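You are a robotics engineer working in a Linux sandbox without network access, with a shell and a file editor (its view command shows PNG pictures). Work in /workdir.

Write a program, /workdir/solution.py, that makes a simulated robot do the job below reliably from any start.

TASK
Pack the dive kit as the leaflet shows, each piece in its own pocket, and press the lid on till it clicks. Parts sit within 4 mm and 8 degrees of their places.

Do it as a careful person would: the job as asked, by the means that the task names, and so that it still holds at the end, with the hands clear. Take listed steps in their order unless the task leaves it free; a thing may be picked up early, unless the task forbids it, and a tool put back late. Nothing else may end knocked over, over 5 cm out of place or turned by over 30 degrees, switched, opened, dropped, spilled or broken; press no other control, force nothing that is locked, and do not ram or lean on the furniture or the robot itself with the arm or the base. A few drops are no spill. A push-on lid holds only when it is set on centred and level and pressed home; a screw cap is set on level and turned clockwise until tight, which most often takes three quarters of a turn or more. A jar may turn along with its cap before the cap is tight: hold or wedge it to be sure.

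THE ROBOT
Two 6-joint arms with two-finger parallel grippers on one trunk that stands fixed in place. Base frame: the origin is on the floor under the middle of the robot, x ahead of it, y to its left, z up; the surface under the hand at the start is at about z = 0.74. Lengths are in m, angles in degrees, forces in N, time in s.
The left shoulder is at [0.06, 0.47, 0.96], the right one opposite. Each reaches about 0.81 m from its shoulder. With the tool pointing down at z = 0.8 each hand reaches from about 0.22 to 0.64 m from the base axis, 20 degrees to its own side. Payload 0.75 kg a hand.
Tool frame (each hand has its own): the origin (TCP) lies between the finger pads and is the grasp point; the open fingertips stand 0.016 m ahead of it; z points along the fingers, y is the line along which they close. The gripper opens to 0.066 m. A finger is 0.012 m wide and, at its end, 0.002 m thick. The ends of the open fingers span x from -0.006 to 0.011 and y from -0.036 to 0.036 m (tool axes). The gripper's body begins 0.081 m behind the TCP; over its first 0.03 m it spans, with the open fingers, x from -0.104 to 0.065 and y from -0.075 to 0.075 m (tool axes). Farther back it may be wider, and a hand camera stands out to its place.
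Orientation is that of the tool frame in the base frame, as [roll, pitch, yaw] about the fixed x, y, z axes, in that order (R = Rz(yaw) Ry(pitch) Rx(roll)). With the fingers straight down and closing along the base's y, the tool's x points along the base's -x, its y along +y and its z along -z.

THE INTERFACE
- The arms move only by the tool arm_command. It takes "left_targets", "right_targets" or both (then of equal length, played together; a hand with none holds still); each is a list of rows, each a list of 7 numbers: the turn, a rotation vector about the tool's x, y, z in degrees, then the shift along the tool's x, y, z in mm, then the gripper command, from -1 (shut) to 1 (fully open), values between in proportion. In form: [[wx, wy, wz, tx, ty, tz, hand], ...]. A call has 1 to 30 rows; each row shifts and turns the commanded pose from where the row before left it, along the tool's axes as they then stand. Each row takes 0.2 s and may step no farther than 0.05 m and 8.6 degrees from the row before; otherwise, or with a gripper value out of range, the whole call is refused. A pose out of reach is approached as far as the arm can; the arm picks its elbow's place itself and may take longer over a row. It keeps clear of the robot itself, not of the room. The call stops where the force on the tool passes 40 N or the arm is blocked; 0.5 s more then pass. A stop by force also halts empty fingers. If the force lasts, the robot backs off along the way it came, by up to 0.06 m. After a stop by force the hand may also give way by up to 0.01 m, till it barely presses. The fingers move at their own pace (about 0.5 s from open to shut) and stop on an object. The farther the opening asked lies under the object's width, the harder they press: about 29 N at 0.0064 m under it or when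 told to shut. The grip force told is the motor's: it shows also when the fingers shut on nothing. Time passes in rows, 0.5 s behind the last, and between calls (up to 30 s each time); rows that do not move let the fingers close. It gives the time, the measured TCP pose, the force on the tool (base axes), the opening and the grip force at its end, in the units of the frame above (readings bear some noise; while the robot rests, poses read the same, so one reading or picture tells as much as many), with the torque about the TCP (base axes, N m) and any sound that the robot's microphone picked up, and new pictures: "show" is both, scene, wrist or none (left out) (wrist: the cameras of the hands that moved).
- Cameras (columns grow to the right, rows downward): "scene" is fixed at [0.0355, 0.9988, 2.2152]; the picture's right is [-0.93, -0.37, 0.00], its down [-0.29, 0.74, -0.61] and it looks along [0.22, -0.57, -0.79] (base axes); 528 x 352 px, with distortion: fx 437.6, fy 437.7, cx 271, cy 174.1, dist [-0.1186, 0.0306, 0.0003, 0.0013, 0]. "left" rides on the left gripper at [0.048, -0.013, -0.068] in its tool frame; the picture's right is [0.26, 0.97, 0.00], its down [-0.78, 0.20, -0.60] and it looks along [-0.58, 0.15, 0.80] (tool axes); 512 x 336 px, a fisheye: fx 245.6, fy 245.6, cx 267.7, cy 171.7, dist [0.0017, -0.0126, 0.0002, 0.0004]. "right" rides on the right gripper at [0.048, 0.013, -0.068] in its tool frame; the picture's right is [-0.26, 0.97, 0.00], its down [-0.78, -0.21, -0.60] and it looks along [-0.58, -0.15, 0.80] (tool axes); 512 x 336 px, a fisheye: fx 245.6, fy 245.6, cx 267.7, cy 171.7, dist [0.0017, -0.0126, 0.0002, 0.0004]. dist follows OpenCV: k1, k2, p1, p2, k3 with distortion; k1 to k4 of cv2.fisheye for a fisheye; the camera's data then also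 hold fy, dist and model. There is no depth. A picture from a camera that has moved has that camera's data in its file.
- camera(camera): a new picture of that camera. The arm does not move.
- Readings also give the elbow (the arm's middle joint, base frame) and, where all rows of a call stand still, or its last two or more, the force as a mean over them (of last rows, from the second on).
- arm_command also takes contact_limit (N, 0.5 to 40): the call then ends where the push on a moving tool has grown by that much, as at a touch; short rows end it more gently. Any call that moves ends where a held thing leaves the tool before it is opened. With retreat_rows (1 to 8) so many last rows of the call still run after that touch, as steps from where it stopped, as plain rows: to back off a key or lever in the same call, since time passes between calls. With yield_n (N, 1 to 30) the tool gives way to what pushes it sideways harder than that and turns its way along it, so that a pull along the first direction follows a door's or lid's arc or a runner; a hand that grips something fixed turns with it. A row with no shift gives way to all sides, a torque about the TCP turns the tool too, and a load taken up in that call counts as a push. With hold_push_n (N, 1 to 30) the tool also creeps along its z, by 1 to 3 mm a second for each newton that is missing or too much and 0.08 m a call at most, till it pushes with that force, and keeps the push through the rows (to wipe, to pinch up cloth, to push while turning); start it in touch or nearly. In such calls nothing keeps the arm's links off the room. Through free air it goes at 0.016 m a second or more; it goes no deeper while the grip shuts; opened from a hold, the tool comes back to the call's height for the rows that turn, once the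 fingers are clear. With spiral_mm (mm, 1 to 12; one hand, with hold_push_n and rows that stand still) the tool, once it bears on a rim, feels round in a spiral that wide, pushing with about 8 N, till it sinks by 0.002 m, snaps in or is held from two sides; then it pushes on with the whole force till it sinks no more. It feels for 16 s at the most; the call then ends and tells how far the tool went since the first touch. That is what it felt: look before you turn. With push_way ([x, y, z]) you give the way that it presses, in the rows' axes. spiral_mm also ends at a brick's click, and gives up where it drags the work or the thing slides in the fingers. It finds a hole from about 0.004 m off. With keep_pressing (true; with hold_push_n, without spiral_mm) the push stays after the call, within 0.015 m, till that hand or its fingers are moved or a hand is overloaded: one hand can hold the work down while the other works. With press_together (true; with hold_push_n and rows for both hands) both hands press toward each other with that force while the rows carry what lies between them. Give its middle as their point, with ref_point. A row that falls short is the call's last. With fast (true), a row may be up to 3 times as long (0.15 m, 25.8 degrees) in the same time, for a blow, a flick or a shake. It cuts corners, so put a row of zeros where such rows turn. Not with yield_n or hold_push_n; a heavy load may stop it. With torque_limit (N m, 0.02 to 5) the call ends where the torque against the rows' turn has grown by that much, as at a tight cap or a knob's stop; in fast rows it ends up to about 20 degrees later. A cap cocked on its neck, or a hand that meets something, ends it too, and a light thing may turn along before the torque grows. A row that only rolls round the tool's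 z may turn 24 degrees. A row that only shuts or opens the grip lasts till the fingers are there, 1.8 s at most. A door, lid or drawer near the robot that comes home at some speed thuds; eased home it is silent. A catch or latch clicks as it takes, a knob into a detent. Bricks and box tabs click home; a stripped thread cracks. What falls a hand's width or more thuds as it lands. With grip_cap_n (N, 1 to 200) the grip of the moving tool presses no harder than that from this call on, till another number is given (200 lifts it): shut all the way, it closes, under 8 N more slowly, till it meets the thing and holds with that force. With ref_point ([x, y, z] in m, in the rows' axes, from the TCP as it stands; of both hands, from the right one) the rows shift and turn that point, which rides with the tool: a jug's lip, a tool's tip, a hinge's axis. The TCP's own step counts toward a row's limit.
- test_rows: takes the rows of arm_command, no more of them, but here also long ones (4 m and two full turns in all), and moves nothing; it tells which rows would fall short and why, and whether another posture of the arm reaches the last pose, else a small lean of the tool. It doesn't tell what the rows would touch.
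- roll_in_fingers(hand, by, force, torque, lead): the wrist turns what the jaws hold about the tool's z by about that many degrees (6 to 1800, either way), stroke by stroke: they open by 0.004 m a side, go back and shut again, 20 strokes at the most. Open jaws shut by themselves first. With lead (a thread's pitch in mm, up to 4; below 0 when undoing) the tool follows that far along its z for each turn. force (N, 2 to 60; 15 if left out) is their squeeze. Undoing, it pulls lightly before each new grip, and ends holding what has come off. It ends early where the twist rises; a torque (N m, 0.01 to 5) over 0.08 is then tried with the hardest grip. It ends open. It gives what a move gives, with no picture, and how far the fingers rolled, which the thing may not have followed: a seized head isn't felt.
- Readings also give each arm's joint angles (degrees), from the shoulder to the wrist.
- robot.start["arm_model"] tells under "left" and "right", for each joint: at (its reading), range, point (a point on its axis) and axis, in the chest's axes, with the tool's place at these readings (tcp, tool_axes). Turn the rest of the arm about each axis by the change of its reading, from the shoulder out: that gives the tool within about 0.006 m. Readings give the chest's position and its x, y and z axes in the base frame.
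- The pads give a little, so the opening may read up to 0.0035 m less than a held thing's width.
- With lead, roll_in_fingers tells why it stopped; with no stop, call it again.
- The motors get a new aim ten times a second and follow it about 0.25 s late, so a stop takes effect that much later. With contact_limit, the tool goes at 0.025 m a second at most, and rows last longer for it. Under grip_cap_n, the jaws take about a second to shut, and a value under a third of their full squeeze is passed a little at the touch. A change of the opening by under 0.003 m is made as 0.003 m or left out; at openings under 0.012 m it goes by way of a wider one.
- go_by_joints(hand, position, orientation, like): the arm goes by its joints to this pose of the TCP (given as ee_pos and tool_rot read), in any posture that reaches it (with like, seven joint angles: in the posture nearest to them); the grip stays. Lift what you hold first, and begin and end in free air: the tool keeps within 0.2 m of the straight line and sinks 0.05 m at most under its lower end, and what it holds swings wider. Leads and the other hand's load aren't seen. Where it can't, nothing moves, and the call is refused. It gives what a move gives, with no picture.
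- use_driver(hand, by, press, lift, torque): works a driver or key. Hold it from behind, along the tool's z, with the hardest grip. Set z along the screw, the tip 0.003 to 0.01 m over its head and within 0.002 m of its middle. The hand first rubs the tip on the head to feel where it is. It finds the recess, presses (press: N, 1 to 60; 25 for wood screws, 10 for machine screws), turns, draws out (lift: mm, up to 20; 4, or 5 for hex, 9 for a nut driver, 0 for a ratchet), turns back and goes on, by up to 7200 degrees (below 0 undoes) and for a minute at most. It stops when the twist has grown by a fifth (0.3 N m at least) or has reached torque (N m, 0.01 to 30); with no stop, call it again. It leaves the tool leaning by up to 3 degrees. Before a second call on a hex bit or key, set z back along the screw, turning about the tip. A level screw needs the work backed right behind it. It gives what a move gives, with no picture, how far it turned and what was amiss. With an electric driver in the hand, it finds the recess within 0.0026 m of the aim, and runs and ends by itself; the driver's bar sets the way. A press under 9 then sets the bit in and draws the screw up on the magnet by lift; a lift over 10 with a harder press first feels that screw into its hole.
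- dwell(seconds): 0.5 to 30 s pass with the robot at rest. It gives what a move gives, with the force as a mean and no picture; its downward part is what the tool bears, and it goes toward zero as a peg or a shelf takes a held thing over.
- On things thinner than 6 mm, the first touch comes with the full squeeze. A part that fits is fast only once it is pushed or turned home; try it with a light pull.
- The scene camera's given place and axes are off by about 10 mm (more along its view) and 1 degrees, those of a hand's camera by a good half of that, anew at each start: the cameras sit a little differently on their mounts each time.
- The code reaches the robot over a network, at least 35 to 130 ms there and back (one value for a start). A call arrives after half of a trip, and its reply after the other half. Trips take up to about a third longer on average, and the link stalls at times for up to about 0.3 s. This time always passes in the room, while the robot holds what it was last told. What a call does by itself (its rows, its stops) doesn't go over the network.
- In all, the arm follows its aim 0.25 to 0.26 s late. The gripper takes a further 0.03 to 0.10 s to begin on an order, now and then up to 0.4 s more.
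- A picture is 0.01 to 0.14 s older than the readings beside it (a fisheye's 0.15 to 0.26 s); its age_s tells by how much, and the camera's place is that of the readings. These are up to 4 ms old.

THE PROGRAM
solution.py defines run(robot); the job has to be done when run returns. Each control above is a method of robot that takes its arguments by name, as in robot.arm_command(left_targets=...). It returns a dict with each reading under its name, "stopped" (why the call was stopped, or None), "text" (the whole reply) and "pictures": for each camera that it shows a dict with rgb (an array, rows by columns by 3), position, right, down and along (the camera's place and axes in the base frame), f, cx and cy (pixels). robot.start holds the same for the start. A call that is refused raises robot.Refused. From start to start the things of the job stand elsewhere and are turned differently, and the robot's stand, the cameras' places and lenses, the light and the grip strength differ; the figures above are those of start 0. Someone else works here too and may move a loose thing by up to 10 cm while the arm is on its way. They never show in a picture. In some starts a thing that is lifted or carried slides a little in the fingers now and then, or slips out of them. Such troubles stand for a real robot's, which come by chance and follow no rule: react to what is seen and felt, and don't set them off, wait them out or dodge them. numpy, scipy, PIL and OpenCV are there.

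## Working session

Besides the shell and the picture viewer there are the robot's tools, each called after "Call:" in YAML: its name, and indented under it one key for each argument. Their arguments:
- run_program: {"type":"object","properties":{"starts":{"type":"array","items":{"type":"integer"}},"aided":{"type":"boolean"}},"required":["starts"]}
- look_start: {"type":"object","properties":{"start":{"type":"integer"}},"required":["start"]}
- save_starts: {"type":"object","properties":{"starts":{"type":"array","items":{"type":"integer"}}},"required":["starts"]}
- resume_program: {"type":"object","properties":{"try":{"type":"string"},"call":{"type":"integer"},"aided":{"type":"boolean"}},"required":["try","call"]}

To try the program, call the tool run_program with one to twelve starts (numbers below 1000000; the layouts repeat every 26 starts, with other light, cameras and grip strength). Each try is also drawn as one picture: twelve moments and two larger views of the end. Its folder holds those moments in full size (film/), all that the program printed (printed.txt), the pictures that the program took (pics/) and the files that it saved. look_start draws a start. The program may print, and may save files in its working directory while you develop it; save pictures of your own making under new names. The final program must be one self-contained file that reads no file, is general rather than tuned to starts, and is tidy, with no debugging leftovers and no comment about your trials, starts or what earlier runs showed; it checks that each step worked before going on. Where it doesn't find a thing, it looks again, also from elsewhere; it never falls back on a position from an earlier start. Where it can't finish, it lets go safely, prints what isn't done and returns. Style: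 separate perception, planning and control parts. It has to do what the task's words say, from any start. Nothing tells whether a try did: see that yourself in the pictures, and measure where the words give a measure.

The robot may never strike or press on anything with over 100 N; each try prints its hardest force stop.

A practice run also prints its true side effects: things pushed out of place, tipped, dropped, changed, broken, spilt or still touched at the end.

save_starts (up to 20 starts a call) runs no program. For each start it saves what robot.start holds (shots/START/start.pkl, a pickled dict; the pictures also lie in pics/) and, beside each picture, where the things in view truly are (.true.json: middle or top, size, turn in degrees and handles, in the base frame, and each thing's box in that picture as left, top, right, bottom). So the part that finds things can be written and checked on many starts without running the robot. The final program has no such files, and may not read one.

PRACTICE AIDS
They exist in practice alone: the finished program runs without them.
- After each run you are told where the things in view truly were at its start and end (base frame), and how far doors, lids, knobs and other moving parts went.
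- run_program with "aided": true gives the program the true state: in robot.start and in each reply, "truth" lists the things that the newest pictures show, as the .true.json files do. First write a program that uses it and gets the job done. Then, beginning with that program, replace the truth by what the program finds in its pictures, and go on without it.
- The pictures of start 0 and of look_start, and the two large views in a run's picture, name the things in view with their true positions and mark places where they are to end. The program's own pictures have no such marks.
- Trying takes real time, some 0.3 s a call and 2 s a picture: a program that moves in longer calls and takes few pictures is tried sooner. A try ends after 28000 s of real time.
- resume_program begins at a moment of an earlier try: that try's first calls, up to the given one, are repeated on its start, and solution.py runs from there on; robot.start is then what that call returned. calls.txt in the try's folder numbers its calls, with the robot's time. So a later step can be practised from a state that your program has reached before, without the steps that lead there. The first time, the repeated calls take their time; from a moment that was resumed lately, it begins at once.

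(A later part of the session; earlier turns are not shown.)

```bash
cd /workdir; cat src/34_calibration.py src/36_parts.py
```

```text
# ======================================================================
# Perception: finding the case and calibrating the arms on it
# ======================================================================

def find_mount(lens, nominal, pictures):
    """The camera's pose in the tool frame, from pictures of the fingers at known openings."""
    seen = [(View(rgb, lens, np.eye(4), lens.field), fingertips(opening)) for rgb, opening in pictures]
    anchor = tool = inverse(nominal)
    prior = spread(5, 5, 5, 0.7, 0.7, 0.7)
    for reach in (30, 20, 12, 8, 5, 3, 2):
        matches = [(match_edges(view, shape, tool, reach), view) for view, shape in seen]
        tool = adjust(matches, tool, reach, prior, anchor).pose
    return inverse(tool)


def find_case(view):
    """Search a view for a dark rectangle in an orange rim, and fit the case to it."""
    cell, centre = 5.0, view.camera[:3, 3] * (1, 1, 0) + (0, 0, FOAM_TOP)
    grid = centre + level_shifts(500, cell)
    pixels = view.pixels(grid).reshape(2 * (int(np.sqrt(len(grid))),) + (2,))
    colour, usable = view.sample(pixels), view.usable(pixels)
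    orange, dark = (np.float32(tone_match(colour, tone) * usable) for tone in (ORANGE, DARK))
    near = level_shifts(200, cell).reshape(81, 81, 3)
    guesses = []
    for yaw in range(0, 180, 10):
        outside = (np.abs(near @ about(Z_AXIS, yaw)[:3, :3]) - CASE.high)[..., :2].max(-1)
        ring, inside = np.exp(-(outside / 15) ** 2), 0.2 * (outside < -15)
        score = cv2.filter2D(orange, -1, ring - 3 * inside) + cv2.filter2D(dark, -1, inside)
        guesses.append((score.max(), pose(grid[score.argmax()], (0, 0, yaw))))
    guesses.sort(key=lambda guess: -guess[0])
    return max((acquire_case(view, guess @ about(Z_AXIS, turn))
                for _, guess in guesses[:3] for turn in (0, 180)), key=lambda fit: fit.quality)


def acquire_case(view, guess):
    """Fit the case in a view whose camera pose may be some degrees off."""
    fit = fit_shape(CASE, guess, [view])
    if fit.quality < 0.8:
        candidates = [nudge(guess, (0, 0, rise, 0, 0, turn))
                      for rise in (-16, 0, 16) for turn in (-6, -3, 0, 3, 6)]
        for _, start in best_guesses(CASE, candidates, level_shifts(40, 4), [view], 4, 4):
            fit = max(fit, fit_shape(CASE, start, [view], (10, 8, 6, 4, 3, 2, 2)),
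                      key=lambda other: other.quality)
    return fit


class Sighting:
    """Where a hand's camera saw the case at given joint readings."""

    ARM_SCATTER = np.diag(np.square([0.3, 0.3, 0.3, 0.08, 0.08, 0.08]))

    def __init__(self, view, fit):
        self.joints = view.joints
        self.seen = inverse(view.camera) @ fit.pose
        covariance = np.linalg.inv(fit.information + LOOSE) + self.ARM_SCATTER
        self.whiten = np.linalg.inv(np.linalg.cholesky(covariance))


ERROR_SIZES = np.array([3.0] * 6 + [6.0] * 3 + [0.5] * 3 + [1.5] * 3 + [0.5] * 3)


def set_errors(kinematics, errors):
    """Joint zero offsets, then the twists of the arm's stand and of the hand on its wrist."""
    shoulder = pose(kinematics.shoulder)
    kinematics.offsets = errors[:6]
    kinematics.stand = nudge(shoulder, errors[6:12]) @ inverse(shoulder)
    kinematics.flange = nudge(np.eye(4), errors[12:])


def calibrate(arms, case, case_is_free=True):
    """Fit each arm's errors so that all its sightings put the case at one level pose.

    Returns that pose and how far the sightings stay from it, in standard deviations.
    """
    def place(values):
        x, y, yaw = values[:3] * case_is_free
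        return nudge(case, (x, y, 0, 0, 0, yaw))

    def misfits(values):
        result = []
        for arm, errors in zip(arms, values[3:].reshape(len(arms), -1)):
            set_errors(arm.kinematics, errors)
            joints, seen, whiten = (np.array([getattr(sighting, name) for sighting in arm.sightings])
                                    for name in ('joints', 'seen', 'whiten'))
            twists = twist_between(place(values), arm.kinematics.tool(joints) @ arm.mount @ seen)
            result.append(np.einsum('nij,nj->ni', whiten, twists))
        return np.concatenate(result)

    sizes = np.concatenate([(100.0, 100.0, 20.0), np.tile(ERROR_SIZES, len(arms))])
    values = least_squares(lambda values: np.append(misfits(values), values / sizes),
                           np.zeros(len(sizes)), x_scale=sizes, loss='soft_l1', f_scale=2.0).x
    return place(values), norm(misfits(values)) / np.sqrt(6)


# ======================================================================
# Perception: the parts on the table
# ======================================================================

FOUND, GONE = 0.55, 0.3         # fit qualities above and below which a part is or is not there
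LEVEL = spread(8, 8, 0.5, 0.3, 0.3, 10)
RESTING = spread(6, 6, 3, 6, 6, 10)
ANY_WAY_UP = pose(turn=Rotation.random(500, random_state=0).as_rotvec(degrees=True))


def needed(kind):
    return 1 if kind is LID else len(POCKETS[kind.name])


def telltale(view, pixels, tone):
    """How much the pixels look like a part of a tone; pale parts have dark patches too."""
    colour = view.sample(pixels)
    if tone not in (WHITE, SILVER):
        return tone_match(colour, tone)
    brighter = colour.min(-1) - view.sample(pixels, view.background)[..., 0]
    return np.maximum(ramp(brighter, 0.1, 0.25) * tone_match(colour, WHITE), tone_match(colour, DARK))


class Bench:
    """What is known about the things on the table."""

    def __init__(self, case):
        self.frame = self.case = case       # the case has a little play in its fixture
        self.leaflet = (LEAFLET_ROOM, case)
        self.parts = []
        self.lost = []                      # where parts were before they went missing

    def screens(self, but=None):
        """All that stands on the table, as pairs of a body and its pose."""
        return ([(body, self.frame) for body in (CRADLE, RACK, SCREW_BLOCK)]
                + [(CASE, self.case), self.leaflet]
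                + [(part.kind.shape, part.pose) for part in self.parts if part is not but])

    def obstacles(self, but=None):
        return [(body, self.frame) for body in (TABLE, BOARD, SIDE_WALL)] + self.screens(but)

    def level(self, points):
        """Height of the top, or the floor of the pocket or slot, that lies under each point."""
        local = carry(inverse(self.frame), points)[..., :2]
        height = np.zeros(local.shape[:-1])
        pockets = itertools.chain(*POCKETS.values())
        for body, hollows in ((TABLE, ()), (BOARD, ()), (SCREW_BLOCK, ()), (RACK, SLOTS), (CASE, pockets)):
            over = ((local > body.low[:2]) & (local < body.high[:2])).all(-1)
            height[over] = body.high[2]
            for hollow in hollows if over.any() else ():
                height[hollow.holds(local)] -= hollow.depth
        return FOAM_TOP + height

    def hover(self, shape, placed):
        """How far a shape is above the tops under it, at a pose or a stack of poses."""
        centres, radii = shape.balls
        points = carry(placed, centres)
        return (points[..., 2] - radii - self.level(points)).min(-1)

    def of_kind(self, kind):
        return [part for part in self.parts if part.kind is kind]

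    def missing(self):
        """The kinds that are not all accounted for, those that are easiest to tell first."""
        kinds = [kind for kind in (LID, *KIT) if len(self.of_kind(kind)) < needed(kind)]
        return sorted(kinds, key=lambda kind: (kind.tone not in HUES, -kind.shape.size.prod()))

    def best_views(self, views, point, but=None, count=3):
        """The nearest of the views that show a place."""
        around = point + level_shifts(15, 15)
        screens = self.screens(but)
        worth = [(view.usable(view.pixels(around)) & ~hidden(view, around, screens)).mean() ** 2
                 / norm(view.camera[:3, 3] - point) for view in views]
        return [views[index] for index in np.argsort(worth)[::-1][:count] if worth[index] > 0.2 * max(worth)]

    def find_leaflet(self, views):
        candidates = self.frame @ pose((50, 210, TABLE_TOP - FOAM_TOP)) @ about(Z_AXIS, np.arange(-24, 25, 4))
        others = [(CASE, self.case)]
        fit = max((fit_shape(LEAFLET, guess, views, (12, 8, 5, 3, 2), LEVEL, others)
                   for _, guess in best_guesses(LEAFLET, candidates, level_shifts(110, 7), views[::2], 7, 2, others)),
                  key=lambda fit: fit.quality)
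        if fit.quality > FOUND:
            self.leaflet = (LEAFLET, fit.pose)
        return fit.quality > FOUND

    def ground(self, cell, height):
        """A grid of points at a height over the table's tops, and which are clear of all known things."""
        xs, ys = (np.arange(low, high, cell) for low, high in TABLE_SPAN.T)
        points = carry(self.frame, at_height(np.dstack(np.meshgrid(xs, ys)).reshape(-1, 2), -1.0))
        over_case = CASE.distance(carry(inverse(self.case), points)) < 0
        points[:, 2] = np.where(over_case, FOAM_TOP, self.level(points)) + height
        free = np.all([body.distance(carry(inverse(placed), points)) > 3 for body, placed in self.screens()], 0)
        return points, free, over_case, (len(ys), len(xs))

    def open_ground(self, cell, height):
        points, free, over_case, _ = self.ground(cell, height)
        return points[free & ~over_case]

    def likely_spots(self, kind, views, count=8, cell=4.0):
        """Places where the views agree on something of the kind's tone that is not yet known."""
        height = kind.shape.size[2] - 6 if kind is LID else 12.0
        points, free, over_case, size = self.ground(cell, height)
        free &= ~over_case | (kind.tone in HUES)
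        screens = self.screens()
        votes, voters = np.zeros((2, len(points)))
        for view in views:
            eye = view.camera[:3, 3]
            near = np.flatnonzero(free & (norm(points - eye) < 550))
            if not len(near):
                continue
            pixels = view.pixels(points[near])
            weight = view.usable(pixels) * ramp(norm(points[near] - eye), 550, 200)
            vote = weight * telltale(view, pixels, kind.tone)
            sights = points[near[vote > 0]] - eye
            behind = eye + sights * (1 - (height - 2) / sights[:, 2:])
            weight[vote > 0] *= ~hidden(view, behind, screens, 2.0)
            votes[near] += vote * (weight > 0)
            voters[near] += weight
        share = cv2.GaussianBlur((votes / (voters + 0.2)).reshape(size), (0, 0), 5 / cell)
        peaks = np.flatnonzero((share == cv2.dilate(share, np.ones((9, 9)))) & (share > 0.15))
        return list(points[peaks[np.argsort(-share.flat[peaks])[:count]]])

    def slot_spots(self):
        """Places over the rack's slots in which nothing is known to stand."""
        spots = carry(self.frame, [(slot.x, slot.y, RACK.high[2] + 8) for slot in SLOTS])
        return [spot for spot in spots if all(norm(part.pose[:3, 3] - spot) > 15 for part in self.parts)]

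    def resting_poses(self, kind, spot, rests):
        """The rests, turned every way, on each top about a spot."""
        levels = self.level(spot + level_shifts(12, 6))
        low = levels <= BOARD_TOP
        levels[low] = levels[low].sum() / max(low.sum(), 1)
        poses = []
        for level, rest in itertools.product(np.unique(levels), rests):
            period = 360 / kind.folds if abs(rest[2, 2]) > 0.9 else 360
            turns = about(Z_AXIS, np.arange(0, period, 7.5 if kind.shape.extent > 50 else 15))
            poses += list(pose((*spot[:2], level - kind.shape.bottom(rest))) @ turns @ rest)
        return poses

    def tipped_poses(self, shape, placed):
        """A pose tipped every way, as over an edge, and let down till it touches."""
        tips = [(0, 0, 0, *(tilt * np.array(way)), turn) for tilt in (12, 25)
                for way in circle(2, sides=8) for turn in (-8, 8)]
        poses = nudge(placed, tips)
        poses[:, 2, 3] -= self.hover(shape, poses)
        return poses

    def levelled(self, kind, placed):
        """The nearest pose in which the part lies flat on a top, if there is one."""
        ups = np.array([rest[2, :3] for rest in kind.rests]) @ np.swapaxes(kind.twins[:, :3, :3], 1, 2)
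        ups = ups.reshape(-1, 3) @ placed[:3, :3].T
        up = ups[ups[:, 2].argmax()]
        flat = nudge(placed, (0, 0, 0, *unit(np.cross(up, Z_AXIS)) * angle_between(up, Z_AXIS)))
        drop = self.hover(kind.shape, flat)
        return raised(flat, -drop) if angle_between(up, Z_AXIS) < 14 and abs(drop) < 6 else None

    def fit_resting(self, kind, guess, views, but=None, reaches=(8, 5, 3, 2, 2)):
        """Fit a part freely, then flat on its top, which stands unless it suits the views worse."""
        others = self.screens(but)
        fit = fit_shape(kind.shape, guess, views, reaches, RESTING, others)
        flat = self.levelled(kind, fit.pose)
        if flat is not None:
            level = fit_shape(kind.shape, flat, views, (3, 2, 2), LEVEL, others)
            if level.quality > fit.quality - 0.06:
                return level
        return fit

    def merit(self, kind, fit, but=None):
        """A fit's quality, less if the part would float, be stuck in something or barely show."""
        others = [(part.kind.shape, part.pose) for part in self.parts if part is not but]
        room = clearance(fit.pose[None], kind.shape.balls, others, 5.0)[0]
        room = min(room, self.hover(kind.shape, fit.pose))
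        return fit.quality - 0.3 * (ramp(room, 2, 10) + ramp(room, -2, -8) + ramp(fit.shown, 0.5, 0.2))

    def identify(self, kind, spot, views, but=None, thorough=False):
        """The best fit of a kind about a spot, with its merit; thorough also tries odd ways to lie."""
        views = self.best_views(views, spot, but)
        if not views:
            return 0.0, None
        others, shape = self.screens(but), kind.shape

        def best_of(candidates, reach, count):
            guesses = best_guesses(shape, candidates, level_shifts(reach, 3), views, 3, count, others)
            fits = [self.fit_resting(kind, guess, views, but) for score, guess in guesses if score > 0.1]
            return [(self.merit(kind, fit, but), fit.pose) for fit in fits]

        def leader(results):
            return max(results, key=lambda result: result[0], default=(0.0, None))

        rests = kind.rests if thorough else kind.rests[:kind.usual_rests]
        reach = 45 if kind.shape.extent > 50 else 12 + 0.4 * kind.shape.extent
        best = leader(best_of(self.resting_poses(kind, spot, rests), reach, 2 + 2 * len(rests)))
        if 0.25 < best[0] < 0.8 and kind is not LID:
            best = leader([best] + best_of(self.tipped_poses(shape, best[1]), 9, 4))
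        if thorough and best[0] < 0.65 and kind is not LID:
            poses = pose(spot) @ ANY_WAY_UP
            poses[:, 2, 3] -= self.hover(shape, poses)
            best = leader([best] + best_of(poses, 15, 8))
        return best

    def search(self, views, extra_spots=(), thorough=False):
        """Look for all that is missing."""
        for kind in self.missing() if views else ():
            spots = self.likely_spots(kind, views) + list(extra_spots)
            if kind.shape.size[1] < 12:
                spots += self.slot_spots()
            results = []
            for spot in spots:
                if not any(kind.shape.distance(carry(inverse(placed), spot)) < 4
                           for merit, placed in results if merit > FOUND):
                    results.append(self.identify(kind, spot, views, thorough=thorough))
                if sum(merit > 0.8 for merit, _ in results) + len(self.of_kind(kind)) >= needed(kind):
                    break
            for merit, placed in sorted(results, key=lambda result: -result[0]):
                if merit > FOUND and len(self.of_kind(kind)) < needed(kind) and all(
                        norm(part.pose[:3, 3] - placed[:3, 3]) > 10 for part in self.parts):
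                    self.parts.append(Part(kind, placed, quality=merit))

    def forget(self, part):
        self.parts.remove(part)
        self.lost.append(part.pose[:3, 3])

    def review(self, views, centre, but=None, radius=170.0):
        """Refit the loose parts about a place, and forget those that the views show to be gone."""
        for part in list(self.parts):
            place = part.pose[:3, 3]
            if part.packed or part is but or norm(place - centre) > radius + part.kind.shape.extent:
                continue
            near = [view for view in views if norm(view.camera[:3, 3] - place) < 400]
            near = self.best_views(near, place, part)
            if near:
                fit = self.fit_resting(part.kind, part.pose, near, part, (5, 3, 2, 2))
                if fit.quality < GONE and fit.shown > 0.5:
                    self.forget(part)
                elif len(near) > 1 and self.merit(part.kind, fit, part) > max(FOUND, part.quality - 0.1):
                    part.pose = fit.pose

    def remeasure(self, part, views):
        """Fit a part afresh to near views; tells whether it is there."""
        kind, views = part.kind, self.best_views(views, part.pose[:3, 3], part)
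        if not views:
            return False
        fit = self.fit_resting(kind, part.pose, views, part)
        merit, placed = self.merit(kind, fit, part), fit.pose
        if merit < 0.85:
            other = self.identify(kind, part.pose[:3, 3], views, part, thorough=merit < FOUND)
            merit, placed = other if other[0] > merit + 0.03 else (merit, placed)
        if merit > FOUND - 0.05:
            part.pose, part.quality = placed, merit
        return merit > FOUND - 0.05

    def confirm(self, part, view):
        """Correct a part's pose a little by one view; tells whether it is still there."""
        fit = fit_shape(part.kind.shape, part.pose, [view], (6, 4, 3, 2, 2),
                        spread(1.5, 1.5, 0.6, 1, 1, 2), self.screens(part))
        there = fit.quality > 0.4 and gap(part.pose, fit.pose)[0] < 5
        if there:
            part.pose = fit.pose
        return there

    def refit_case(self, views):
        others = [(part.kind.shape, part.pose) for part in self.parts]
        fit = fit_shape(CASE, self.case, views, (4, 3, 2, 2), spread(1, 1, 0.7, 0.2, 0.2, 0.3), others)
        return fit.pose if fit.quality > 0.45 else self.case

    def check_seat(self, part, seat, views):
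        """Fit a part that ought to be at a seat in the case, and note whether it is."""
        case = self.refit_case(views)
        seats = case @ seat @ part.kind.twins
        others = [(body, case if body is CASE else placed) for body, placed in self.screens(part)]
        fit = fit_shape(part.kind.shape, seats[gap(seats, part.pose)[1].argmin()], views, (8, 5, 3, 2, 2),
                        spread(1.5, 1.5, 2, 3, 3, 3), others)
        part.pose = self.case @ inverse(case) @ fit.pose
        part.packed = fit.quality > 0.45 and self.at_seat(part, seat)
        return fit

    def at_seat(self, part, seat):
        distances, angles = gap(self.case @ seat @ part.kind.twins, part.pose)
        return distances[0] < 2.8 and angles.min() < 10 and angle_between(part.pose[:3, 2], Z_AXIS) < 5.5


def fit_in_hand(shape, view, tool, grasp):
    """The fit of a held part, and whether it has slid from the grasp, the tool's pose in its frame."""
    believed = tool @ inverse(grasp)
    steady = fit_shape(shape, believed, [view], (4, 3, 2, 2), spread(0.8, 0.5, 0.6, 1, 1.2, 1, axes=tool))
    if steady.quality > 0.85:
        return steady, False
    swings = tool @ pose(TIP, np.outer(np.arange(-48, 49, 6), Y_AXIS)) @ pose(-TIP) @ inverse(grasp)
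    slides = level_shifts(16, 2)[:, (0, 2, 1)] @ tool[:3, :3].T
    guesses = [believed] + [guess for _, guess in best_guesses(shape, swings, slides, [view], 2, 3)]
    prior = spread(5, 0.6, 5, 1.5, 8, 1.5, axes=tool)
    slid = max((fit_shape(shape, guess, [view], prior=prior) for guess in guesses), key=lambda fit: fit.quality)
    return (slid, True) if slid.quality > max(steady.quality + 0.15, 0.5) else (steady, False)
```

```bash
cd /workdir; cat src/40_motion.py src/44_grasping.py
```

```text
# ======================================================================
# Planning: clearance, routes and viewpoints
# ======================================================================

POINTING_DOWN = frame(-X_AXIS, Y_AXIS)


def clearance(tools, balls, obstacles, enough=60.0):
    """For each tool pose, the least distance between the balls and the obstacles."""
    centres, radii = balls
    points = carry(tools, centres)
    low, high = points.min((0, 1)), points.max((0, 1))
    result = np.full(len(tools), enough)
    for body, placed in obstacles:
        origin = placed[:3, 3]
        if norm(origin - np.clip(origin, low, high)) < body.extent + radii.max() + enough:
            distance = body.distance((points - origin) @ placed[:3, :3]) - radii
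            result = np.minimum(result, distance.min(1))
    return result


def tool_line(kinematics, start, end, step=8.0):
    """Joint values that take the tool along a straight line from start (left out) to end."""
    twist = twist_between(start, end)
    count = int(max(norm(twist[:3]) / step, norm(twist[3:]) / 4)) + 1
    return kinematics.joints(nudge(start, np.outer(np.arange(1, count + 1) / count, twist)))


DETOURS = sorted((np.array([waist, -lift, fold, 0, 0, 0]) for waist in (0, -6, 6, -12, 12)
                  for lift, fold in ((0, 0), (3, 0), (6, 0), (10, 0), (15, 0), (16, 14), (26, 22))),
                 key=lambda detour: np.abs(detour).sum())


def climb(kinematics, joints, balls, obstacles, wanted):
    """Joint values from a pose straight up until there is room, as far as the arm reaches."""
    tools = raised(kinematics.tool(joints), np.arange(0, 85, 14))
    path = np.vstack([joints, kinematics.joints(tools[1:])])
    reached = 1 + np.cumprod(kinematics.margin(path[1:]) > 0).sum()
    room = clearance(tools[:reached], balls, obstacles, wanted)
    return path[:np.argmax(room > room.max() - 2) + 1]


def crossing(kinematics, start, end, balls, obstacles, wanted):
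    """A path in joint space, start left out, that bends up and aside enough to keep its distance."""
    ends = kinematics.tool(np.array([start, end]))
    distance, angle = gap(*ends)
    rows = int(max(distance / 30, angle / 6, np.abs(end - start).max() / 7)) + 1
    share = np.linspace(0, 1, 3 * rows + 1)[1:]
    line = start + np.outer(share, end - start)
    bulge = ramp(np.minimum(share, 1 - share), 0, max(0.25, 1.5 / rows))
    needed = np.minimum(wanted, np.interp(share, (0, 1), clearance(ends, balls, obstacles)) - 3 + 10 * bulge)
    best, best_spare = line, -np.inf
    for detour in DETOURS:
        path = line + np.outer(bulge, detour)
        if kinematics.margin(path).min() < min(0, kinematics.margin(line).min()):
            continue
        spare = (clearance(kinematics.tool(path), balls, obstacles) - needed).min()
        if spare > best_spare + 0.5:
            best, best_spare = path, spare
        if spare >= 0:
            break
    return best[2::3]


def plan_route(kinematics, start, end, balls, obstacles, wanted=25.0):
    """Joint values, a row apart, that lead up, across and down."""
    up, down = (climb(kinematics, joints, balls, obstacles, wanted) for joints in (start, end))
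    return np.vstack([up[1:], crossing(kinematics, up[-1], down[-1], balls, obstacles, wanted), down[-2::-1]])


def tool_orientations(tilts=(15, 30, 45)):
    leans = [np.eye(4)] + [about(Z_AXIS, way) @ about(Y_AXIS, -tilt) @ about(Z_AXIS, -way)
                           for tilt in tilts for way in range(0, 360, 45)]
    return np.array([lean @ about(Z_AXIS, yaw) @ POINTING_DOWN
                     for lean in leans for yaw in range(0, 360, 20)])


ORIENTATIONS = tool_orientations()


def viewpoints(arm, target, distance, obstacles, room, angle=20.0):
    """Joint values from which the camera has the target at a distance, just ahead of the fingertips.

    The angle is measured from the tool's axis towards the fingers.
    """
    sight = about(Y_AXIS, -angle)[:3, 2]
    tools = ORIENTATIONS.copy()
    tools[:, :3, 3] = target - tools[:, :3, :3] @ (arm.mount[:3, 3] + distance * sight)
    joints = arm.kinematics.joints(tools)
    good = ((arm.kinematics.margin(joints) > 6) & (np.abs(joints[:, 3]) < 80) & (np.abs(joints[:, 5]) < 135)
            & (tools[:, 2, :3] @ sight < -0.5))
    if good.any():
        good[good] = clearance(tools[good], gripper_balls(FULL_OPENING), obstacles, room + 1) > room
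    return joints[good]


def most_varied(features, count, first=0):
    """Indices of rows that lie as far from each other as may be."""
    chosen = [first]
    while len(chosen) < min(count, len(features)):
        chosen.append(np.min([norm(features - features[index]) for index in chosen], 0).argmax())
    return chosen


def covering_views(arm, points, targets, distance, obstacles, count, eyes=()):
    """Joint values for views of some targets that show all the points, from other places than eyes."""
    joints = np.vstack([viewpoints(arm, target, farther * distance, obstacles, 33.0)
                        for target in targets for farther in ((1,) if len(targets) > 3 else (1, 1.25, 1.6))])
    cameras = arm.kinematics.tool(joints) @ arm.mount
    seen = carry(inverse(cameras), points)
    shown = (arm.lens.within(arm.lens.pixels(seen), arm.clear_pixels(FULL_OPENING))
             * ramp(norm(seen), 2 * distance, 0.8 * distance))
    handy = 1 - 0.002 * np.abs(joints - arm.joints).max(1)
    unseen, eyes, chosen = np.ones(len(points)), list(eyes), []
    while len(chosen) < min(count, len(joints)):
        fresh = np.prod([ramp(norm(cameras[:, :3, 3] - eye), -10, 0.8 * distance) for eye in eyes], 0)
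        chosen.append((shown @ unseen * handy * fresh).argmax())
        eyes.append(cameras[chosen[-1], :3, 3])
        unseen *= 1 - 0.6 * shown[chosen[-1]]
    return joints[chosen]


# ======================================================================
# Planning: grasps, and regrasps by way of the work board
# ======================================================================

LIFT = 35.0             # a hand comes and goes straight from this far above its grasp
FINGER_ROOM = 8.0       # the fingers open by this much more than the part's width


@dataclass
class Grasps:
    """Poses of the tool in a part's frame, with the widths held and how poor the holds are."""
    tool: np.ndarray
    width: np.ndarray
    cost: np.ndarray

    def __getitem__(self, chosen):
        return Grasps(*(values[chosen] for values in vars(self).values()))

    def __len__(self):
        return len(self.cost)


def opening_for(width):
    return min(width + FINGER_ROOM, FULL_OPENING)


def hand_clearance(tools, widths, obstacles, enough=12.0):
    """clearance for hands that are open for grasps of various widths."""
    result = np.empty(len(tools))
    for width in np.unique(widths):
        chosen = np.flatnonzero(widths == width)
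        for some in np.array_split(chosen, len(chosen) // 500 + 1):
            result[some] = clearance(tools[some], gripper_balls(opening_for(width)), obstacles, enough)
    return result


def tip_places(low, high):
    """Where along one side of a grip the fingertips may go."""
    middle, half = (low + high) / 2, (high - low) / 2
    places = [half - inset for inset in (4.5, 7, 10, 14) if inset < half - 1 and half < 25]
    places = places or [offset for offset in (10, 20) if offset < half - 7]
    return middle + np.array([0.0, *places, *np.negative(places)])


def grasps_at(grip):
    low, high = np.array(grip.low, float), np.array(grip.high, float)
    across = np.eye(3)[grip.axis]
    tips = np.array(list(itertools.product(*(
        [(low[axis] + high[axis]) / 2] if axis == grip.axis else tip_places(low[axis], high[axis])
        for axis in range(3)))))
    flat = across == 0
    inset = np.minimum(tips - low, high - tips)[:, flat].min(1)
    lever = norm((tips * flat)[:, :2])
    tools, costs = [], []
    for angle in range(0, 360, 5):
        facing = about(across, angle) @ frame(np.roll(across, 1), across)
        way = facing[:3, 2][flat]
        depth = np.abs((np.where(way > 0, low[flat], high[flat]) - tips[:, flat]) / (way + 1e-9)).min(1)
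        chosen = depth < 20
        for roll in (0, 180):
            tools.append(pose(tips[chosen]) @ facing @ about(Z_AXIS, roll) @ pose(-TIP))
            costs.append((2 * ramp(depth, 14, 3) ** 2 + ramp(inset, 8, 3) + 0.06 * lever)[chosen])
    costs = np.concatenate(costs) + grip.cost
    return Grasps(np.concatenate(tools), np.full(len(costs), (high - low)[grip.axis]), costs)


def grasps_of(kind):
    """All grasps in which nothing of the hand but the fingers' ends meets the part."""
    grasps = Grasps(*map(np.concatenate, zip(*(vars(grasps_at(grip)).values() for grip in kind.grips))))
    return grasps[hand_clearance(grasps.tool, grasps.width, [(kind.shape, np.eye(4))]) > 1.5]


def posture_cost(kinematics, tools):
    """How awkward it is for an arm to work at the tool poses; infinite where it cannot."""
    joints = kinematics.joints(tools)
    margin = kinematics.margin(joints)
    good = (margin > 1.0) & (np.abs(joints[:, 3]) < 110) & (tools[:, 2, 2] < -0.4)
    good[good] = kinematics.margin(kinematics.joints(raised(tools[good], LIFT))) > 0
    cost = (2 * ramp(margin, 10, 0) ** 2 + ramp(joints[:, 2], 50, 20) + ramp(joints[:, 4], 30, 10)
            + ramp(np.abs(joints[:, 3]), 50, 110) + (1 + tools[:, 2, 2]))
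    return np.where(good, cost, np.inf)


def crowding_cost(room):
    return np.where(room > 1.0, 2.5 * ramp(room, 5, 1) ** 2 + 0.5 * ramp(room, 12, 4), np.inf)


@dataclass
class Pickup:
    arm: object
    tool: np.ndarray        # where the tool goes, in the part's frame
    grasp: np.ndarray       # and where it is there once the fingers have squared the part up
    width: float


class Transfer:
    """Plans how a part gets to its goal: directly, or by being put down and taken anew.

    The goal is a stack of acceptable poses of the part, each with a cost.
    """

    REGRASP = 7.0
    LEANS = np.array([0, 6, -6, 12, -12, 20, -20])
    SPOTS = [(x, -146) for x in (-70, -30, 0, 30, 60, 90, 130, 180, 250)] + [(200, -100), (310, -100)]
    LID_SPOTS = [(x, y) for x in (-270, -330) for y in (-90, -30)]

    def __init__(self, kind, goals, goal_costs, arms, case, obstacles):
        self.kind, self.arms, self.obstacles = kind, arms, obstacles
        self.goals, self.goal_costs = goals, goal_costs
        self.grasps = grasps_of(kind)
        self.finish = [self.at_poses(arm, goals, goal_costs, self.grasps)[0] for arm in arms]
        self.sites, self.site_rests = self.free_sites(case)
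        self.site_costs = np.where(self.site_rests < kind.usual_rests, 0.0, 3.0) + self.REGRASP
        self.to_go = self.onward(self.finish)
        self.widenings = 0

    def free_sites(self, case):
        """Poses in which the part can lie on the board clear of everything, and their rests."""
        sites, rests = [], []
        others = [(body, placed) for body, placed in self.obstacles if body not in (TABLE, BOARD)]
        for index, rest in enumerate(self.kind.rests):
            period = 360 / self.kind.folds if abs(rest[2, 2]) > 0.9 else 360
            turned = about(Z_AXIS, np.arange(0, period, 15)) @ rest
            height = BOARD_TOP - FOAM_TOP - self.kind.shape.bottom(rest)
            spots = self.LID_SPOTS if self.kind is LID else self.SPOTS
            poses = np.concatenate([case @ pose((x, y, height)) @ turned for x, y in spots])
            free = poses[clearance(poses, self.kind.shape.balls, others, 12.0) > 8.0]
            sites.append(free)
            rests.append(np.full(len(free), index))
        return np.concatenate(sites), np.concatenate(rests)

    def at_poses(self, arm, poses, costs, grasps):
        """For each grasp, the least cost of having the part at one of the poses, and which one."""
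        tools = (poses[:, None] @ grasps.tool).reshape(-1, 4, 4)
        total = np.full(len(tools), np.inf)
        downward = tools[:, 2, 2] < -0.4
        total[downward] = posture_cost(arm.kinematics, tools[downward])
        total = total.reshape(len(poses), -1) + costs[:, None]
        tools = tools.reshape(len(poses), -1, 4, 4)
        return self.least_clear(total, lambda rows, columns: (tools[rows, columns], grasps.width[columns]))

    def least_clear(self, costs, hands, rounds=5):
        """Least cost and its row for each column, checking only the likely rows for collisions."""
        best, best_rows = np.full(costs.shape[1], np.inf), np.zeros(costs.shape[1], int)
        for _ in range(rounds if costs.size else 0):
            columns = np.flatnonzero(costs.min(0) < best)
            rows = costs[:, columns].argmin(0)
            total = costs[rows, columns] + crowding_cost(hand_clearance(*hands(rows, columns), self.obstacles))
            costs[rows, columns] = np.inf
            better = total < best[columns]
            best[columns[better]], best_rows[columns[better]] = total[better], rows[better]
        return best, best_rows

    def at_sites(self, arm, grasps):
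        """Posture costs and twins for all sites (rows) and grasps (columns)."""
        costs = np.full((len(self.sites), len(grasps)), np.inf, np.float32)
        twins = np.zeros(costs.shape, np.int8)
        for rest in np.unique(self.site_rests):
            rows = np.flatnonzero(self.site_rests == rest)
            for index, twin in enumerate(self.kind.twins):
                tools = self.sites[rows[0]] @ twin @ grasps.tool
                columns = np.flatnonzero((tools[:, 2, 2] < -0.4) & (np.abs(tools[:, 2, 1]) < 0.25))
                room = hand_clearance(tools[columns], grasps.width[columns],
                                      [(TABLE, pose((0, 0, FOAM_TOP + BOARD_TOP - TABLE_TOP)))])
                columns = columns[room > 1.0]
                tools = (self.sites[rows, None] @ (twin @ grasps.tool[columns])).reshape(-1, 4, 4)
                cost = posture_cost(arm.kinematics, tools) + 8 * np.abs(tools[:, 2, 1])
                block = np.ix_(rows, columns)
                cost = cost.reshape(len(rows), len(columns))
                twins[block] = np.where(cost < costs[block], index, twins[block])
                costs[block] = np.minimum(cost, costs[block])
        return costs, twins

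    def site_hands(self, grasps, twins, sites, chosen):
        poses = self.sites[sites] @ self.kind.twins[twins[sites, chosen]]
        return poses @ grasps.tool[chosen], grasps.width[chosen]

    def onward(self, holding):
        """Cost to go from lying at each site, given that from each arm's each grasp."""
        result = np.full(len(self.sites), np.inf)
        for arm, onward in zip(self.arms, holding):
            useful = np.isfinite(onward)
            grasps = self.grasps[useful]
            costs, twins = self.at_sites(arm, grasps)
            result = np.minimum(result, self.least_clear(
                (costs + grasps.cost + onward[useful]).T,
                lambda chosen, sites: self.site_hands(grasps, twins, sites, chosen))[0])
        return result + self.site_costs

    def by_sites(self, arm, grasps):
        """For each grasp, the cost to go by way of its best site, and the part's pose there."""
        costs, twins = self.at_sites(arm, grasps)
        best, sites = self.least_clear(costs + self.to_go[:, None],
                                       lambda sites, chosen: self.site_hands(grasps, twins, sites, chosen))
        return best, self.sites[sites] @ self.kind.twins[twins[sites, np.arange(len(grasps))]]

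    def widen(self):
        """Allow for one more regrasp; False once that has been done often enough."""
        self.widenings += 1
        if self.widenings > 3 or not np.isfinite(self.to_go).any():
            return False
        some = np.arange(len(self.grasps))[self.grasps.cost < np.quantile(self.grasps.cost, 0.6)]
        holding = [np.full(len(self.grasps), np.inf) for _ in self.arms]
        for arm, costs in zip(self.arms, holding):
            costs[some] = self.by_sites(arm, self.grasps[some])[0]
        self.to_go = np.minimum(self.to_go, self.onward(holding))
        return True

    def first_grasp(self, placed, shunned=()):
        """The best way to take the part where it lies, if any; shunned tool poses cost more."""
        best, least = None, np.inf
        for lean in self.LEANS:
            penalty = 0.4 * abs(lean)
            if least < penalty + self.REGRASP:
                break
            leaned = Grasps(self.grasps.tool @ pose(TIP) @ about(X_AXIS, lean) @ pose(-TIP),
                            self.grasps.width, self.grasps.cost + penalty)
            poses = placed @ self.kind.twins
            for arm, finish in zip(self.arms, self.finish):
                costs, twins = self.at_poses(arm, poses, np.zeros(len(poses)), leaned)
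                tools = poses[twins] @ leaned.tool
                costs += leaned.cost + 3 * np.abs(tools[:, 2, 1])
                for tool in shunned:
                    costs += 3 * ramp(gap(tool, tools)[1], 25, 5)
                chosen = np.flatnonzero(np.isfinite(costs))
                if not len(chosen):
                    continue
                costs = costs[chosen] + np.minimum(finish[chosen], self.by_sites(arm, self.grasps[chosen])[0])
                if costs.min() < least:
                    least, index = costs.min(), chosen[costs.argmin()]
                    twin = self.kind.twins[twins[index]]
                    best = Pickup(arm, twin @ leaned.tool[index], twin @ self.grasps.tool[index],
                                  leaned.width[index])
        return self.first_grasp(placed, shunned) if best is None and self.widen() else best

    def next_place(self, arm, grasp, width, to_goal=True):
        """The pose to bring the part to from a grasp, if any, and whether that is a goal."""
        held = Grasps(grasp[None], np.array([width]), np.zeros(1))
        (direct,), (goal,) = self.at_poses(arm, self.goals, self.goal_costs, held)
        (indirect,), (site,) = self.by_sites(arm, held)
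        if to_goal and direct < indirect:
            return self.goals[goal], True
        if np.isfinite(indirect):
            return site, False
        return self.next_place(arm, grasp, width, to_goal) if self.widen() else (None, False)


def release_poses(kind, seat):
    """Poses from which a part that is let go slides into its seat, and their costs."""
    depth = FOAM_TOP - kind.shape.bottom(seat)
    drops = [0] if kind.lead or kind is LID else [drop for drop in (0, 3, 6, 9) if drop < depth - 5]
    tilts = (0, -4, 4, -7, 7, -10, 10) if 42 < kind.shape.size[1] < 100 else (0,)
    foot = pose((0, 0, kind.shape.low[2]))
    poses, costs = [], []
    for drop, tilt in itertools.product(drops, tilts):
        tilted = seat @ foot @ about(X_AXIS, tilt) @ inverse(foot)
        poses.append(raised(tilted, kind.shape.bottom(seat) + drop - kind.shape.bottom(tilted)) @ kind.twins)
        costs += [0.15 * drop + 0.3 * abs(tilt)] * kind.folds
    return np.concatenate(poses), np.array(costs)


def squared_up(grasp, planned):
    """A grasp as reached, after the shutting fingers have centred the part and turned it square."""
    x, _, z, lean, swing, _ = twist_between(np.eye(4), inverse(planned @ pose(TIP)) @ grasp @ pose(TIP))
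    return planned @ pose(TIP) @ pose((x, 0, z), (np.clip(lean, -3, 3), swing, 0)) @ pose(-TIP)
```

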